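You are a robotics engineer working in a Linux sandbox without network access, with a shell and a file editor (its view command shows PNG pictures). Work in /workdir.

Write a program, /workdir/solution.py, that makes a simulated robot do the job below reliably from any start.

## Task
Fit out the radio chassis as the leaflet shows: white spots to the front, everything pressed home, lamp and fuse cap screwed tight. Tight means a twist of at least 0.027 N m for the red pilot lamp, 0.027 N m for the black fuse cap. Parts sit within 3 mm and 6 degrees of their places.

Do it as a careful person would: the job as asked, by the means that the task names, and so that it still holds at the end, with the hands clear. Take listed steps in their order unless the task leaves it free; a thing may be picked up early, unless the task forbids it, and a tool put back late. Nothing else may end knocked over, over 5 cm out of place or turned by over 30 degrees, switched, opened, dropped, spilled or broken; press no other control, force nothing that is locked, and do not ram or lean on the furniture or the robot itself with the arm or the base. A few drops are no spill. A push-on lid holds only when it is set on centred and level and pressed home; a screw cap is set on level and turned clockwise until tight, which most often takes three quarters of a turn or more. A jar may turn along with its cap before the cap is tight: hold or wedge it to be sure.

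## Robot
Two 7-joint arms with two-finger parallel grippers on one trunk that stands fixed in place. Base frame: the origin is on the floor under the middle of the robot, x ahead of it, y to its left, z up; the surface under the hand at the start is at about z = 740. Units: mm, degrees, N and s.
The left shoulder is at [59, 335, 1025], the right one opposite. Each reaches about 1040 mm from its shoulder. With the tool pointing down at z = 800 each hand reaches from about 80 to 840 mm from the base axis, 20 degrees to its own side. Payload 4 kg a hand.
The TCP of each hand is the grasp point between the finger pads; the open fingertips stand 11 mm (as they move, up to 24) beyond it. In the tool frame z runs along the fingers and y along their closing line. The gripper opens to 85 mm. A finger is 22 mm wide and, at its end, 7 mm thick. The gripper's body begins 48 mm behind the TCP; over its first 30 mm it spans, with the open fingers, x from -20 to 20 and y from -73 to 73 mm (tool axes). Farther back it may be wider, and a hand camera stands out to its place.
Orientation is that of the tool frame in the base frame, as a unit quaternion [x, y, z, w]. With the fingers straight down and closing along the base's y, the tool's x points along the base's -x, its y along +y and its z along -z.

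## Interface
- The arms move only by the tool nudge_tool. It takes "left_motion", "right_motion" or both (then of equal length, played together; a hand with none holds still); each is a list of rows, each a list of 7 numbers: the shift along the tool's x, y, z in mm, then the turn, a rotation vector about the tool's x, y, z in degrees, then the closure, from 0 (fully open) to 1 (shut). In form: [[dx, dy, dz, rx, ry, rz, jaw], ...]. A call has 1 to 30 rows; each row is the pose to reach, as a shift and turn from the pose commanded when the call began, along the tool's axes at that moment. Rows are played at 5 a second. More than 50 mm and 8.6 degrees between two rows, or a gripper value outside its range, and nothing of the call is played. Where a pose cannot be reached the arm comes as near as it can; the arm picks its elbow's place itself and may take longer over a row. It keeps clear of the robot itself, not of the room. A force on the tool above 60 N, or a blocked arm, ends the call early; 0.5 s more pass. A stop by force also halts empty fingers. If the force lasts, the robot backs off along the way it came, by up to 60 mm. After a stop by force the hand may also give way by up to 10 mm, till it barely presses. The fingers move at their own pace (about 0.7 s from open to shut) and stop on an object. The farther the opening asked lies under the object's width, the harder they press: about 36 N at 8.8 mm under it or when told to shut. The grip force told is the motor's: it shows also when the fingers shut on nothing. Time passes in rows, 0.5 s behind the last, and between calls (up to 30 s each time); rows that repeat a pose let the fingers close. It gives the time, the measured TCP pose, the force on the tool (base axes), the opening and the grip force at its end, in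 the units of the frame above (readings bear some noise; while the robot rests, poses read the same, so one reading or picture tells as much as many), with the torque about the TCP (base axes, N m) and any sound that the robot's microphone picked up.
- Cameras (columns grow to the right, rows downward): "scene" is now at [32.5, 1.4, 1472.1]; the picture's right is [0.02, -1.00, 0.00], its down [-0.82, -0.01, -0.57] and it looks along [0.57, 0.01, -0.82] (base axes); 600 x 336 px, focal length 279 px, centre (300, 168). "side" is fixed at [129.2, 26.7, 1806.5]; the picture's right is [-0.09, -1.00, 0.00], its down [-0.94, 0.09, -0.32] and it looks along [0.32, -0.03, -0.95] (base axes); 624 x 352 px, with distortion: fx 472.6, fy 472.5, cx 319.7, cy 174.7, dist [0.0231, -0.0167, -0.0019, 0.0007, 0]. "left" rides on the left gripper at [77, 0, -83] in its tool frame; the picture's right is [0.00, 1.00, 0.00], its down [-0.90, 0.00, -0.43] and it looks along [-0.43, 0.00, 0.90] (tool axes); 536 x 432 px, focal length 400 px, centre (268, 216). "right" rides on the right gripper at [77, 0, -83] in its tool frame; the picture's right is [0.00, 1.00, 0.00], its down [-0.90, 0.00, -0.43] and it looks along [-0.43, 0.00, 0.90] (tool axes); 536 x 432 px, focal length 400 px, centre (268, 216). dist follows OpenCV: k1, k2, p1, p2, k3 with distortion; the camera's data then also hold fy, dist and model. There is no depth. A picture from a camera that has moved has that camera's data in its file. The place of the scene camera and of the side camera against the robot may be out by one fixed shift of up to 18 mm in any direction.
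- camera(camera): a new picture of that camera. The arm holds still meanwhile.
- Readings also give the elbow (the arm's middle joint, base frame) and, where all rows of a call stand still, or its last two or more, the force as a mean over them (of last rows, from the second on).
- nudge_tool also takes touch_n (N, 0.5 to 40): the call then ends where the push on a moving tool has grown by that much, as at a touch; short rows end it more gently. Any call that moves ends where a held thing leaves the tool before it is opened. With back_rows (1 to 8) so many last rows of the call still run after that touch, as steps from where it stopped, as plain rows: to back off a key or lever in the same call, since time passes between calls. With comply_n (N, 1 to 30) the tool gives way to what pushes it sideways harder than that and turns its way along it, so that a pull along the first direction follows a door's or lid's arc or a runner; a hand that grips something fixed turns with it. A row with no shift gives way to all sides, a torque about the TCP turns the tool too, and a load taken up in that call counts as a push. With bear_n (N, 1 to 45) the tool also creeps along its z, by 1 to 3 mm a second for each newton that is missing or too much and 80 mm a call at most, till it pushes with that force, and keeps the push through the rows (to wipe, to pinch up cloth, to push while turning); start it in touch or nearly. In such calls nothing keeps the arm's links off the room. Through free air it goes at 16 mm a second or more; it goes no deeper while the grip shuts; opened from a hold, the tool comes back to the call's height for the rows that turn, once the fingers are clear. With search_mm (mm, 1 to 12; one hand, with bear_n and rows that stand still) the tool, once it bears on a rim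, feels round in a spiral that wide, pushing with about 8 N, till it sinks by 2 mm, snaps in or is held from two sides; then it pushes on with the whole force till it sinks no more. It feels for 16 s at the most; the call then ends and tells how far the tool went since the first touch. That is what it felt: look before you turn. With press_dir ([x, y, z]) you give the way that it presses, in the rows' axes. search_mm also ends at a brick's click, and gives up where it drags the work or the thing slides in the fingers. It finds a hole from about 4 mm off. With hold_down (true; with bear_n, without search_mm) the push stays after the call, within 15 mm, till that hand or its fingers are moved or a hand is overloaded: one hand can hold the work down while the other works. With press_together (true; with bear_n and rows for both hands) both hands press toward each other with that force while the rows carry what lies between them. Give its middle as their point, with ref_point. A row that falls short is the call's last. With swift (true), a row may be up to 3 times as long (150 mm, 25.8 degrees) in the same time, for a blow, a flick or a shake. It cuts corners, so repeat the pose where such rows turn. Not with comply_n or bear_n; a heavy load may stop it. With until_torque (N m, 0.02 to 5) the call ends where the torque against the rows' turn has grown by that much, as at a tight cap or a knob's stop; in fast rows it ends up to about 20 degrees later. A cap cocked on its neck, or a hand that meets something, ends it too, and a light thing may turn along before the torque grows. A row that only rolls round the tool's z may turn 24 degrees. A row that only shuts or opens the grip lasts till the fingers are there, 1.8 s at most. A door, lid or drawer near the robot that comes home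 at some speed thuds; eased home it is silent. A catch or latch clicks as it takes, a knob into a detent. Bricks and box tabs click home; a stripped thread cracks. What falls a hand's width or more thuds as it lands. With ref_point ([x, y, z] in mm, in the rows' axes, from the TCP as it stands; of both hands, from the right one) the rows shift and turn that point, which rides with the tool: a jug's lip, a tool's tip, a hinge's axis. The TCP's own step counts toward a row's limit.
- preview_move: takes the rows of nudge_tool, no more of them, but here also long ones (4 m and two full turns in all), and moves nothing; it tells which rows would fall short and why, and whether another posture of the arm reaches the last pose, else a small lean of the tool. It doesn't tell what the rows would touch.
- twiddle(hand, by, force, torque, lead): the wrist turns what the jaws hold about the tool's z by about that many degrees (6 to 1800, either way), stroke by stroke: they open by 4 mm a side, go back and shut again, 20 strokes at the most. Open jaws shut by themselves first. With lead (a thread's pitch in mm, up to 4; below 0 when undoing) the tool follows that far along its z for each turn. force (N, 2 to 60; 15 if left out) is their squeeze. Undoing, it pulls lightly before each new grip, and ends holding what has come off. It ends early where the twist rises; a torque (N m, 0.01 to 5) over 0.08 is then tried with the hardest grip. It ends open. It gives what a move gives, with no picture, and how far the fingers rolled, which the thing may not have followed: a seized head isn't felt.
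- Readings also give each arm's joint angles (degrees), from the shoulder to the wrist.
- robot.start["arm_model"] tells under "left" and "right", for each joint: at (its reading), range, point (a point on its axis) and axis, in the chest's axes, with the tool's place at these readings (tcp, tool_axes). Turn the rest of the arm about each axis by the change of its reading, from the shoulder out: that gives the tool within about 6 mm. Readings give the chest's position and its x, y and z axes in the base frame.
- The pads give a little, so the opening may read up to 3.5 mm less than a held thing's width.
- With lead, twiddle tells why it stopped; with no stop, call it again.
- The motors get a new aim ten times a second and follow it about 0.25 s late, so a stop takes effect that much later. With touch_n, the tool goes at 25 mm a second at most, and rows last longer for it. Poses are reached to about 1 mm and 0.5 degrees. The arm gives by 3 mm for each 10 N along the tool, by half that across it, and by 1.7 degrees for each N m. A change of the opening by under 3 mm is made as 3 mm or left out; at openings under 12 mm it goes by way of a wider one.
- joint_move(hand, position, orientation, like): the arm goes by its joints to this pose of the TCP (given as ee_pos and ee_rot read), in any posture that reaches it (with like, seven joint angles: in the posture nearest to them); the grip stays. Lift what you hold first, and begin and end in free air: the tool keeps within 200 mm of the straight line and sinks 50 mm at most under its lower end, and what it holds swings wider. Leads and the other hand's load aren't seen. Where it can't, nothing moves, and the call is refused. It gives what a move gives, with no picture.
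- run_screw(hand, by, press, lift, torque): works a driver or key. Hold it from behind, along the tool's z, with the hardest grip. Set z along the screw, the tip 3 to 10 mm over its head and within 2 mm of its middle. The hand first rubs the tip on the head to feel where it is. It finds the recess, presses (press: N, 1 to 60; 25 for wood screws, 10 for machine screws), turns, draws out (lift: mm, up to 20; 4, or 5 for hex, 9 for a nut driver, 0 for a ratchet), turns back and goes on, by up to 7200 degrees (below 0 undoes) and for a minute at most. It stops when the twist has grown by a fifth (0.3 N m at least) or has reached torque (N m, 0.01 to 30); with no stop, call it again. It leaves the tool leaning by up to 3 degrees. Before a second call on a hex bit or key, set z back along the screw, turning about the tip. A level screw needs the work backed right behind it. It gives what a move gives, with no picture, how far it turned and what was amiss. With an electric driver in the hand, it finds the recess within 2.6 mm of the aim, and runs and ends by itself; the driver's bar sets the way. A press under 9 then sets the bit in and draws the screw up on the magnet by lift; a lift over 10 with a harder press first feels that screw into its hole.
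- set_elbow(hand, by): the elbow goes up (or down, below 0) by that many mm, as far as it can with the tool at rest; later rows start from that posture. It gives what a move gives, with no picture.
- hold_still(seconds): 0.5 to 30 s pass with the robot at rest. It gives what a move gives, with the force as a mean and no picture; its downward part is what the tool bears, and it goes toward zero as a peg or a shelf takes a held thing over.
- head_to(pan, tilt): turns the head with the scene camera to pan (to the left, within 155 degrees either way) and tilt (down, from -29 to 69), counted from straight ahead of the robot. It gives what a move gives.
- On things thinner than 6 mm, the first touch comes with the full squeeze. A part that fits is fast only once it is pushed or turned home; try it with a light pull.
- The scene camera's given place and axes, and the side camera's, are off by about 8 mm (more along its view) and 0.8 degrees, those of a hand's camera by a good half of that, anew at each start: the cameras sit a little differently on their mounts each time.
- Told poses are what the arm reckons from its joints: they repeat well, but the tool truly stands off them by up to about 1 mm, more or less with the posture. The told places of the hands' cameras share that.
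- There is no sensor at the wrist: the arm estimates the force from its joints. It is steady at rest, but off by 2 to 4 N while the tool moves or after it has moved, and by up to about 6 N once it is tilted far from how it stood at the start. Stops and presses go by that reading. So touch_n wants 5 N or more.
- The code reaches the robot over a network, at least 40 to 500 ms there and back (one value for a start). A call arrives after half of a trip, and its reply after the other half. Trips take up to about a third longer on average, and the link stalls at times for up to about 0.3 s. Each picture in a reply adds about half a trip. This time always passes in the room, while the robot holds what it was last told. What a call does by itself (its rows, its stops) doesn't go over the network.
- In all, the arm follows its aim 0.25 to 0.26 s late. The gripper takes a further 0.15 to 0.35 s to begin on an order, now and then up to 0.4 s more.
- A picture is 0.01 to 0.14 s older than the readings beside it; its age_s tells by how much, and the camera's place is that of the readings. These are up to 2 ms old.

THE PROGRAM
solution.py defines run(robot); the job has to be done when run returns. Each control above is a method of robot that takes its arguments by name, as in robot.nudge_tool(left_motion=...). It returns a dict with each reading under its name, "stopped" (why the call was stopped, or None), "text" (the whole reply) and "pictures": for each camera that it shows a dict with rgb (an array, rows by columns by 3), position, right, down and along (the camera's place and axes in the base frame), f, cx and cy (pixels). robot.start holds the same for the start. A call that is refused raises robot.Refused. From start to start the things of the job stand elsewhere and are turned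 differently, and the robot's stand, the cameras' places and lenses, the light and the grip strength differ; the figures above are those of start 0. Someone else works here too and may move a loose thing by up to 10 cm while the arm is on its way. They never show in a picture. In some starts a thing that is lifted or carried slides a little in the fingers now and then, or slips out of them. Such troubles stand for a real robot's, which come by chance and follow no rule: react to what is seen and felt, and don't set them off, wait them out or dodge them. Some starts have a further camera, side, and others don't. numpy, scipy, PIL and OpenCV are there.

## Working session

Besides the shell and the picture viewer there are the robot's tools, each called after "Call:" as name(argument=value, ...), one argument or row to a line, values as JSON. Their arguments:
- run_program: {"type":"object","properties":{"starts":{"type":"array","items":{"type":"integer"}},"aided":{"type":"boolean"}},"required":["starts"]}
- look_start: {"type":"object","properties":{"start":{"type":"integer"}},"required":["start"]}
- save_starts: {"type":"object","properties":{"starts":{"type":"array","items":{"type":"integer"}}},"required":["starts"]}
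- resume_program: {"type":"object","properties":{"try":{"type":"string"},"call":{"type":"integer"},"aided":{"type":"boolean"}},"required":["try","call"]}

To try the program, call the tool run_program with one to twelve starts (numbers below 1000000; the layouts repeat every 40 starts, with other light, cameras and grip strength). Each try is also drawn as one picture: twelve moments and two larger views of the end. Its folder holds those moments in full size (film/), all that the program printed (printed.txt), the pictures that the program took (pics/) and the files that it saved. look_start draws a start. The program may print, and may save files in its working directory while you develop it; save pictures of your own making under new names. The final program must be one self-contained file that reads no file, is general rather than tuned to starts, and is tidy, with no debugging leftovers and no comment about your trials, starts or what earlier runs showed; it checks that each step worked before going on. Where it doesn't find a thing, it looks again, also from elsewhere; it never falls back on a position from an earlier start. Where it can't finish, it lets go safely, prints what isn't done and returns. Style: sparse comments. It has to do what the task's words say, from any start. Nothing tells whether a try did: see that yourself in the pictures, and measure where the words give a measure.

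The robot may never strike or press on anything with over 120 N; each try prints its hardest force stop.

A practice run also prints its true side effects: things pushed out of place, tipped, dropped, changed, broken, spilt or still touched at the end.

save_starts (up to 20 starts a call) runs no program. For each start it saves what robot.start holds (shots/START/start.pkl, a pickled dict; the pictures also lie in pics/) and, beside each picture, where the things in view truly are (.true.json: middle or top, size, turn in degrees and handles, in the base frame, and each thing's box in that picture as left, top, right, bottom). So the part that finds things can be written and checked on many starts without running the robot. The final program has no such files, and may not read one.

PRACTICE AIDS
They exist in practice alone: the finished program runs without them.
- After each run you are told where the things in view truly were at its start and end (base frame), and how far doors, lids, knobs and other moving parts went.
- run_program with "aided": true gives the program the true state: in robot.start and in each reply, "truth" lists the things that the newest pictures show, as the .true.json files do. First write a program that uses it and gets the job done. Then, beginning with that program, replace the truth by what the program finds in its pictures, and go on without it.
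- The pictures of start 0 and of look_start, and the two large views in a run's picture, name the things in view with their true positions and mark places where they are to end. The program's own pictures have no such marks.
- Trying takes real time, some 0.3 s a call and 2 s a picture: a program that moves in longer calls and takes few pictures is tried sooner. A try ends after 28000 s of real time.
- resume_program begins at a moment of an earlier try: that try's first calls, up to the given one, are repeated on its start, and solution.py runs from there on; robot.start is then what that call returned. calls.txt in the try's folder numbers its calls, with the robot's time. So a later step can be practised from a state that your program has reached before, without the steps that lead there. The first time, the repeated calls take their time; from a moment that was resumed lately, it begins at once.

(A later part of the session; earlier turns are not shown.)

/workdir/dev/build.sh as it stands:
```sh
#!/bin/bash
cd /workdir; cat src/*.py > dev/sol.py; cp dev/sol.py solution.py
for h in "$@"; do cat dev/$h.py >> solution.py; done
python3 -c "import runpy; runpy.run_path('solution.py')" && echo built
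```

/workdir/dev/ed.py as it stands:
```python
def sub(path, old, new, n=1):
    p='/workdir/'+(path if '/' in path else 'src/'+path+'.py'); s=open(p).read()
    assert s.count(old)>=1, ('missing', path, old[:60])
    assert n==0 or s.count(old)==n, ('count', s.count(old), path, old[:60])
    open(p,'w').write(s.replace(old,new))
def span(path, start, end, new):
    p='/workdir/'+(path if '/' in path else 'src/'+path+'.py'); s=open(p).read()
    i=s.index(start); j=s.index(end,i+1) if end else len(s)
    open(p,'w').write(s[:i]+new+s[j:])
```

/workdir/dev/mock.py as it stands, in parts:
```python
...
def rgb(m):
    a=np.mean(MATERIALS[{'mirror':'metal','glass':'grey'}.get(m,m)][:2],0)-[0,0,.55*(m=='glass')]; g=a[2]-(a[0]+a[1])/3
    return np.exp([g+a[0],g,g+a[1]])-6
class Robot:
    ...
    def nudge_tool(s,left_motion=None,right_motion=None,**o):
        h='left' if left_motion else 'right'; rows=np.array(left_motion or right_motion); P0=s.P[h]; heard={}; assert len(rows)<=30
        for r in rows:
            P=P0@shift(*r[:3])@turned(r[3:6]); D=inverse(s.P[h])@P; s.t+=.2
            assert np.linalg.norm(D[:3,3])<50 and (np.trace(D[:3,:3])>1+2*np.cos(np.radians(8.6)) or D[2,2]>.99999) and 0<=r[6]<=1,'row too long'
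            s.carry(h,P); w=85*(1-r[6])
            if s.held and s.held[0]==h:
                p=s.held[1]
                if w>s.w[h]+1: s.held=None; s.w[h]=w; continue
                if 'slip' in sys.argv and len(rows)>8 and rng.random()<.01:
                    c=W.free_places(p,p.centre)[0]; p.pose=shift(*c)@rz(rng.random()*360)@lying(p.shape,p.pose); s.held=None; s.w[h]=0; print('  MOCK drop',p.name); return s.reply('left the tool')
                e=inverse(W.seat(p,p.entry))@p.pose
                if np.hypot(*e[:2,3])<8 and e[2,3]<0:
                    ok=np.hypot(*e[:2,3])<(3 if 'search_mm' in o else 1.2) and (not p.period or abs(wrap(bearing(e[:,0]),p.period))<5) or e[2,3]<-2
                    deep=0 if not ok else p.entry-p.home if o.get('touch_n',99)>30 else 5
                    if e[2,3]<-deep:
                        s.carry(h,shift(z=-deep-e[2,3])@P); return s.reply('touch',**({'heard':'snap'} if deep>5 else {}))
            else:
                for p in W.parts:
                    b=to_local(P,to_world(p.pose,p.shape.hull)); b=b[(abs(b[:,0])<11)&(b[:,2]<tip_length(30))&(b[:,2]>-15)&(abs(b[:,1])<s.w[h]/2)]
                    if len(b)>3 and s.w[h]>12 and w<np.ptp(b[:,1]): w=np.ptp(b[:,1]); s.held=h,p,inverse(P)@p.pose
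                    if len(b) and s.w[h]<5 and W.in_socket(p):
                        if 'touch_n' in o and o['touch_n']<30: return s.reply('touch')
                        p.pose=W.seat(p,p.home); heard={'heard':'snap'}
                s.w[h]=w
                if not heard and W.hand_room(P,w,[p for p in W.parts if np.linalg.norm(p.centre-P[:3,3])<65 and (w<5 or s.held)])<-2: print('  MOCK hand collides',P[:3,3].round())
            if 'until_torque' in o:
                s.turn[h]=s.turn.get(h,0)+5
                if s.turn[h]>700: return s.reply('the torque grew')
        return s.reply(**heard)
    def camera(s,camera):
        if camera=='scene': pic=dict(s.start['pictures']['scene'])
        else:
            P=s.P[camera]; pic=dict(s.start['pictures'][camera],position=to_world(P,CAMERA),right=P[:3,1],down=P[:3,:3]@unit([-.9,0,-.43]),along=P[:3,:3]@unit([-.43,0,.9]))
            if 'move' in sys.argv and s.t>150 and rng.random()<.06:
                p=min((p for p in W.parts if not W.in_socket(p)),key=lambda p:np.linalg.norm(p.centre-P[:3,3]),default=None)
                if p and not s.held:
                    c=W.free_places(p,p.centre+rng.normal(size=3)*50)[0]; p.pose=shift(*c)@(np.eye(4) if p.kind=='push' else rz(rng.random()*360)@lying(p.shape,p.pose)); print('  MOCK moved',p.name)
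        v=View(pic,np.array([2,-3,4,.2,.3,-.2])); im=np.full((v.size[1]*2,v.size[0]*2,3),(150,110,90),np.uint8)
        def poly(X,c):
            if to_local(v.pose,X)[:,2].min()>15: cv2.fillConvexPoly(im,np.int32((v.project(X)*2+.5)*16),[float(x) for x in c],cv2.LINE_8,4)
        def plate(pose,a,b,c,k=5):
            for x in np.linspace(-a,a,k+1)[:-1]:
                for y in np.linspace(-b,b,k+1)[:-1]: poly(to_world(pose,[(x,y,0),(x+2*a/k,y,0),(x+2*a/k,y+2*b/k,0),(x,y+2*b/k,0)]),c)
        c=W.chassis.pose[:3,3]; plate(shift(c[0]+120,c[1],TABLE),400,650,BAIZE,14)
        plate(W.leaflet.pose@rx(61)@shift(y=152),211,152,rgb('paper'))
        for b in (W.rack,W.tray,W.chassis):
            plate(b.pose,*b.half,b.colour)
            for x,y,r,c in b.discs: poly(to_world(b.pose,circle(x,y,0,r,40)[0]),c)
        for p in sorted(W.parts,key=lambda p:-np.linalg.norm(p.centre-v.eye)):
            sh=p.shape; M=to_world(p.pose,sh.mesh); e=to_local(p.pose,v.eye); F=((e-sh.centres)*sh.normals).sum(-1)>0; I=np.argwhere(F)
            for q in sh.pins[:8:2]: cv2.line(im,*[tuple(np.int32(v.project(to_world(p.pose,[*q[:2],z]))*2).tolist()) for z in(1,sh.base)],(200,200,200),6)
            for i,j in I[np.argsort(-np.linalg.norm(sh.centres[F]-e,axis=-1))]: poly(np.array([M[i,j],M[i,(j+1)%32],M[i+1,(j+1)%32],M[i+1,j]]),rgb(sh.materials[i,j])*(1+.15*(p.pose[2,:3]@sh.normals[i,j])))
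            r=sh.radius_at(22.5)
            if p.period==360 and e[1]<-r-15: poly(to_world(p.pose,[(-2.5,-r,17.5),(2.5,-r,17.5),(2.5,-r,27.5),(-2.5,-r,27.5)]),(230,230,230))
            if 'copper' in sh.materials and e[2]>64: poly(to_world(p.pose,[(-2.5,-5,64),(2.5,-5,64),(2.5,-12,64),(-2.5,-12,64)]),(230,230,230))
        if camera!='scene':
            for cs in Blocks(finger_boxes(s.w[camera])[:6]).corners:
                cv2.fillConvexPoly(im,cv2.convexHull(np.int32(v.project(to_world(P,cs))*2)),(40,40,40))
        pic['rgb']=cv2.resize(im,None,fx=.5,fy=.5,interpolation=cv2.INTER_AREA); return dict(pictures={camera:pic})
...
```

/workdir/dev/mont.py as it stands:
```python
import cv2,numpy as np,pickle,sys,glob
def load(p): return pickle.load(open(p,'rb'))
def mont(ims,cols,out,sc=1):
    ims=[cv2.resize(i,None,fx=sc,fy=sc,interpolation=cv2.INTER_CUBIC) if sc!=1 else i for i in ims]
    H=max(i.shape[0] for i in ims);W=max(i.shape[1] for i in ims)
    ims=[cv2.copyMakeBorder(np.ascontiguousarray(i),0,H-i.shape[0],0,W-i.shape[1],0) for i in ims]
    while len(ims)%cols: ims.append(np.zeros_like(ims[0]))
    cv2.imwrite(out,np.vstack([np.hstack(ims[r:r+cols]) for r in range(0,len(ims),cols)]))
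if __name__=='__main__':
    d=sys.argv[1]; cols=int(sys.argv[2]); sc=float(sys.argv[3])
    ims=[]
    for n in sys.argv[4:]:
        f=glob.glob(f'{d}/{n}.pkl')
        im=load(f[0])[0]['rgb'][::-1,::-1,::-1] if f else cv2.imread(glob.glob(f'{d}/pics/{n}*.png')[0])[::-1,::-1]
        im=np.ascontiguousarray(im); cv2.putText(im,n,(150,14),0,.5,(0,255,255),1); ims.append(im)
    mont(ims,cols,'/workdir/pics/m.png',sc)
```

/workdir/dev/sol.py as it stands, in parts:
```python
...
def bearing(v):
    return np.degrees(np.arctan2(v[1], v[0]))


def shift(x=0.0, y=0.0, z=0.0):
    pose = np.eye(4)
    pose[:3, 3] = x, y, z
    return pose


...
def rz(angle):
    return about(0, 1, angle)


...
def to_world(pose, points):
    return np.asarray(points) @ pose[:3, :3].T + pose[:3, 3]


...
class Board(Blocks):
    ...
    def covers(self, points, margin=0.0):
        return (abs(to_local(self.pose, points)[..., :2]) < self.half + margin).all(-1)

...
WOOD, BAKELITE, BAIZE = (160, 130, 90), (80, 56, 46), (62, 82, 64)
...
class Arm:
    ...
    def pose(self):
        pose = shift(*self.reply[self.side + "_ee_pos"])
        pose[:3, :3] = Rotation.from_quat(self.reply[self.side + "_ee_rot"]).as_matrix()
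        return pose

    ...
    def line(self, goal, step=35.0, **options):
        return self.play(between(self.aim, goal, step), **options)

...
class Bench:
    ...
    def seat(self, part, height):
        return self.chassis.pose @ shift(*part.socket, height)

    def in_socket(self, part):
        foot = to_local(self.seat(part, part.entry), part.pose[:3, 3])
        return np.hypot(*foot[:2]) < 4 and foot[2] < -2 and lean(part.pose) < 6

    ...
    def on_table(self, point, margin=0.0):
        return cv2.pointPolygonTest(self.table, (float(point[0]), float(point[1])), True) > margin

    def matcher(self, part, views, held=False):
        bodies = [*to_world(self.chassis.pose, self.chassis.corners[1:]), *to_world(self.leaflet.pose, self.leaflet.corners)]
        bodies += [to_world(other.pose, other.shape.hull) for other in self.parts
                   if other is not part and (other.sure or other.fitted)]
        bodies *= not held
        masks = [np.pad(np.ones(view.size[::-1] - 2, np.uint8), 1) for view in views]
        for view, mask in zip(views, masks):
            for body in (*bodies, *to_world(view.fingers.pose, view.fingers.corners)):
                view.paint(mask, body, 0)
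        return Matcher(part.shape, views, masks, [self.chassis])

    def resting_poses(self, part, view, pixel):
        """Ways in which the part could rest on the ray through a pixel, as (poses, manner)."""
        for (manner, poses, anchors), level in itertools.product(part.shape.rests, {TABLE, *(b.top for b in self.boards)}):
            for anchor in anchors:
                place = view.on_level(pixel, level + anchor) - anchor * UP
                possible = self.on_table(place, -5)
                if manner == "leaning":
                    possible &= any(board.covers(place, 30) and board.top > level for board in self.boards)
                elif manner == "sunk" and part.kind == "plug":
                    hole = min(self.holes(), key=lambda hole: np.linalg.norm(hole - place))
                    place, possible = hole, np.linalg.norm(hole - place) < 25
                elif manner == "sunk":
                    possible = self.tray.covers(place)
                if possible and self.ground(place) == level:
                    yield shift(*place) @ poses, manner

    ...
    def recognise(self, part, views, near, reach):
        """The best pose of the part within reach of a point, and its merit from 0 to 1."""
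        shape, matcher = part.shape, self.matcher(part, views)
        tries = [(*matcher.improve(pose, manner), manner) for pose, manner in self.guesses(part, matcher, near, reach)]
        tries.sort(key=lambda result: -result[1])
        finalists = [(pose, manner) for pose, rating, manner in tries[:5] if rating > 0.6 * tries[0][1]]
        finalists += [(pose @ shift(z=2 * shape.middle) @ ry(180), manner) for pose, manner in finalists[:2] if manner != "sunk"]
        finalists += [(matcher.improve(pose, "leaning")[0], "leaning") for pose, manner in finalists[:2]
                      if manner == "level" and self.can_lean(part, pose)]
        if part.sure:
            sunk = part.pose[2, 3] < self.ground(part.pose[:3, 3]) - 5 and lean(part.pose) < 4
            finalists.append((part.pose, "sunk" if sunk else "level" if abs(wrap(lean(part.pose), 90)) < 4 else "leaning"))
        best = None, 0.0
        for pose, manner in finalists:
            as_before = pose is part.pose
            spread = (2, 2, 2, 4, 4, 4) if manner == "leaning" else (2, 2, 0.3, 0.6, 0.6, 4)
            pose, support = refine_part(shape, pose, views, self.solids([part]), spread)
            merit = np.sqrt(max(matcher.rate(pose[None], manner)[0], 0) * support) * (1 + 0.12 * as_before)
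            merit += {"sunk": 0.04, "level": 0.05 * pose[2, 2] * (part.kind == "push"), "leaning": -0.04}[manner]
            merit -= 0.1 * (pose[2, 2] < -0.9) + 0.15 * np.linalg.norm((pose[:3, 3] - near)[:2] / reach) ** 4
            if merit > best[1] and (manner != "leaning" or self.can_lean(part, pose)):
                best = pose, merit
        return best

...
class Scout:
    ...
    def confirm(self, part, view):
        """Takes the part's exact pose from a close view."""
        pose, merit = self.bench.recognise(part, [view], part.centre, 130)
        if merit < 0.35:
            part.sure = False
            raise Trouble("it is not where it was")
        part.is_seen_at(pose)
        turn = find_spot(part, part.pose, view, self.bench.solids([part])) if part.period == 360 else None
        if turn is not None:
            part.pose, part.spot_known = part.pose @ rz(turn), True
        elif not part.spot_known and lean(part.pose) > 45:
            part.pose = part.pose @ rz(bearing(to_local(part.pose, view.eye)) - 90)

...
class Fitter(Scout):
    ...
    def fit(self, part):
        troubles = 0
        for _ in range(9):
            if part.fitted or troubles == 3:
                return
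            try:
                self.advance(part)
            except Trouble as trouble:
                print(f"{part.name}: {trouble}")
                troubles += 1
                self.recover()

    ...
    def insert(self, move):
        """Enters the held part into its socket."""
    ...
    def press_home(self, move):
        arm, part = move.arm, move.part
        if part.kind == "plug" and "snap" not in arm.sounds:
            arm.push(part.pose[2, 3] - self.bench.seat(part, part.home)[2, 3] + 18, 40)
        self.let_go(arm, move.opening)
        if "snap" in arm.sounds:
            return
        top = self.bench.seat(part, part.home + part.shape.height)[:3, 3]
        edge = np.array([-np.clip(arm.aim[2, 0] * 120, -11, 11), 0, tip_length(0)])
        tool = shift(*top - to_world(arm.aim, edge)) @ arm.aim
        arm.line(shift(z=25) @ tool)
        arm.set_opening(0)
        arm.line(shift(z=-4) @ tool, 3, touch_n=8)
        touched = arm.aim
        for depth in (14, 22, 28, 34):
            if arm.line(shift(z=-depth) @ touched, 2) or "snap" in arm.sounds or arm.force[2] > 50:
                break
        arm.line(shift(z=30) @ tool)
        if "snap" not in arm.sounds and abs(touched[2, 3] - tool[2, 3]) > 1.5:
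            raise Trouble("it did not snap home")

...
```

```bash
cd /workdir && grep -v '^#' /tmp/mock2/log.txt | head -24 | cut -c1-150; python3 dev/lib.py /tmp/mock2 3 0.7 8 19 20
```

```text
    calibrate [ 2.05 -3.05  4.16  0.19  0.29 -0.21] [529.3 -34.4] 1.8 0.05
    board rack [1.9 0.7] 0.42 support=0.72 n=1528
    recognise red valve n=6 merit=0.00  (0.1s)
    recognise blue coil n=6 merit=0.88 at=[429. 399. 746.] lean=0  (0.2s)
    recognise green coil n=6 merit=0.84 at=[440. 339. 746.] lean=0  (0.2s)
    recognise yellow coil n=6 merit=0.81 at=[451. 281. 746.] lean=0  (0.2s)
    recognise gold valve n=6 merit=0.00  (0.0s)
    recognise capacitor n=6 merit=0.00  (0.0s)
    recognise grey valve n=6 merit=0.86 at=[551. 237. 746.] lean=0  (0.2s)
    recognise clear valve n=6 merit=0.00  (0.0s)
    recognise crystal n=6 merit=0.00  (0.0s)
    calibrate [ 2.03 -3.04  4.15  0.19  0.3  -0.2 ] [529.3 -34.4] 1.78 0.05
    board tray [ 0.2 -1.3] -0.26 support=0.90 n=175
    recognise can over the green coil n=3 merit=0.00  (0.0s)
    recognise can over the yellow coil n=3 merit=0.00  (0.0s)
    recognise can over the blue coil n=3 merit=0.00  (0.0s)
    recognise pilot lamp n=3 merit=0.97 at=[ 561. -279.  749.] lean=0  (0.1s)
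    recognise tuning knob n=3 merit=0.00  (0.0s)
    recognise volume knob n=3 merit=0.00  (0.0s)
    recognise tone knob n=3 merit=0.00  (0.0s)
    recognise fuse cap n=3 merit=0.88 at=[ 569. -358.  749.] lean=0  (0.1s)
    recognise can over the green coil n=5 merit=0.00  (0.0s)
    recognise can over the yellow coil n=5 merit=0.00  (0.0s)
    recognise can over the blue coil n=5 merit=0.00  (0.0s)
```

View /workdir/pics/m.png

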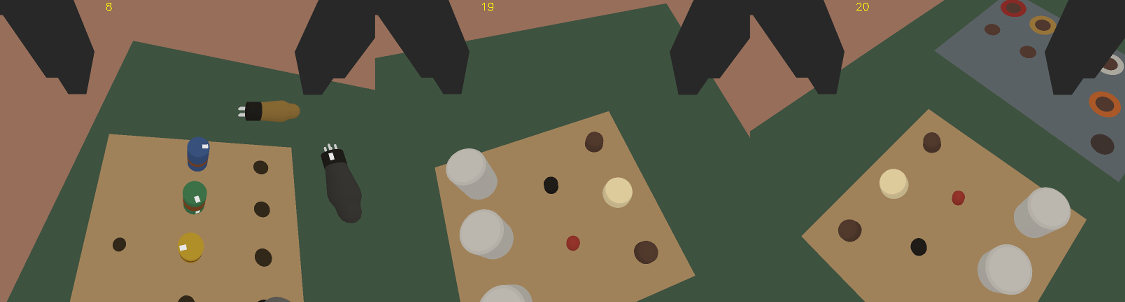

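```bash
cd /workdir && python3 - <<'EOF'
import sys; sys.path.insert(0,'dev')
from ed import *
sub('e_bench','possible = self.on_table(place, -5)','possible = self.on_table(place, -5) or any(board.covers(place, 60) for board in self.boards)')
sub('h_fit','''                troubles += 1
''','''                troubles += 1 if part.pose is not None else 3
''')
sub('h_fit','troubles == 3','troubles >= 3')
sub('dev/mock.py','400,650,BAIZE,14','400,650,rgb("baize")*1.4,14')
EOF
./dev/build.sh log && (timeout 550 python3 dev/mock.py 2 2>&1 | tail -12 & timeout 550 python3 dev/mock.py 22 slip move 2>&1 | tail -22; wait)
```

```text
built
  MOCK hand collides [ 527. -103.  814.]
  MOCK hand collides [ 527. -103.  812.]
  MOCK hand collides [ 527. -103.  810.]
  MOCK hand collides [ 527. -103.  808.]
  MOCK hand collides [ 527. -103.  806.]
  MOCK hand collides [ 527. -103.  804.]
  MOCK hand collides [ 527. -103.  802.]
tone knob: it did not snap home
Stopping: a step of the leaflet could not be finished.
Not done: tuning knob, volume knob, tone knob, capacitor, crystal, blue coil, yellow coil, green coil, can over the green coil, can over the yellow coil, can over the blue coil, clear valve, grey valve, gold valve, red valve.
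real 24 cpu 24 pics 32
sim 675
  MOCK hand collides [ 659. -106.  802.]
tone knob: it did not snap home
  MOCK hand collides [ 659. -106.  814.]
  MOCK hand collides [ 659. -106.  812.]
  MOCK hand collides [ 659. -106.  810.]
  MOCK hand collides [ 659. -106.  808.]
  MOCK hand collides [ 659. -106.  806.]
  MOCK hand collides [ 659. -106.  804.]
  MOCK hand collides [ 659. -106.  802.]
tone knob: it did not snap home
  MOCK hand collides [ 659. -106.  814.]
  MOCK hand collides [ 659. -106.  812.]
  MOCK hand collides [ 659. -106.  810.]
  MOCK hand collides [ 659. -106.  808.]
  MOCK hand collides [ 659. -106.  806.]
  MOCK hand collides [ 659. -106.  804.]
  MOCK hand collides [ 659. -106.  802.]
tone knob: it did not snap home
Stopping: a step of the leaflet could not be finished.
Not done: tuning knob, volume knob, tone knob, capacitor, crystal, blue coil, yellow coil, green coil, can over the green coil, can over the yellow coil, can over the blue coil, clear valve, grey valve, gold valve, red valve.
real 27 cpu 27 pics 32
sim 872
```

```bash
cd /workdir && python3 - <<'EOF'
import sys; sys.path.insert(0,'dev')
from ed import *
sub('dev/mock.py','(abs(b[:,1])<s.w[h]/2)','(abs(b[:,1])<max(7,s.w[h]/2))')
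sub('h_fit','''        arm.line(shift(z=-4) @ tool, 3, touch_n=8)
        touched = arm.aim
        for depth in (14, 22, 28, 34):
''','''        felt = arm.line(shift(z=-7) @ tool, 3, touch_n=8)
        touched = arm.aim
        for depth in (14, 22, 28, 34) if felt else ():
''')
sub('h_fit','''> 1.5:
            raise''','''> 1.5:
            part.sure = False
            raise''')
sub('e_bench','''        bodies = [*to_world(self.chassis.pose, self.chassis.corners[1:]), *to_world(self.leaflet.pose, self.leaflet.corners)]
''','''        fittings = [box for box in self.chassis.corners[1:] if np.linalg.norm(box.mean(0)[:2] - part.socket) > 5]
        bodies = [*to_world(self.chassis.pose, fittings), *to_world(self.leaflet.pose, self.leaflet.corners)]
''')
sub('e_bench','''        if part.sure:
            sunk''','''        if part.pose is not None and self.in_socket(part):
            yaw = bearing(part.pose[:3, 0] @ self.chassis.pose[:3, :3])
            finalists += [(self.seat(part, height) @ rz(yaw), "sunk") for height in (part.home, part.entry - 5)]
        if part.sure:
            sunk''')
EOF
./dev/build.sh log && (timeout 550 python3 dev/mock.py 2 2>&1 | uniq -w 14 | tail -12 & timeout 550 python3 dev/mock.py 22 slip move 2>&1 | uniq -w 14 | tail -22; wait)
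```

```text
built
clear valve: it did not enter its socket
All parts are fitted.
real 49 cpu 49 pics 102
sim 742
fuse cap: it did not screw tight
crystal: the fingers did not close on it
  MOCK moved crystal
crystal: a pose is out of reach
  MOCK hand collides [774. -88. 757.]
  MOCK moved clear valve
  MOCK moved gold valve
crystal: it is nowhere to be seen
Stopping: a step of the leaflet could not be finished.
Not done: crystal, blue coil, yellow coil, green coil, can over the green coil, can over the yellow coil, can over the blue coil, clear valve, grey valve, gold valve, red valve.
real 272 cpu 272 pics 96
sim 793
```

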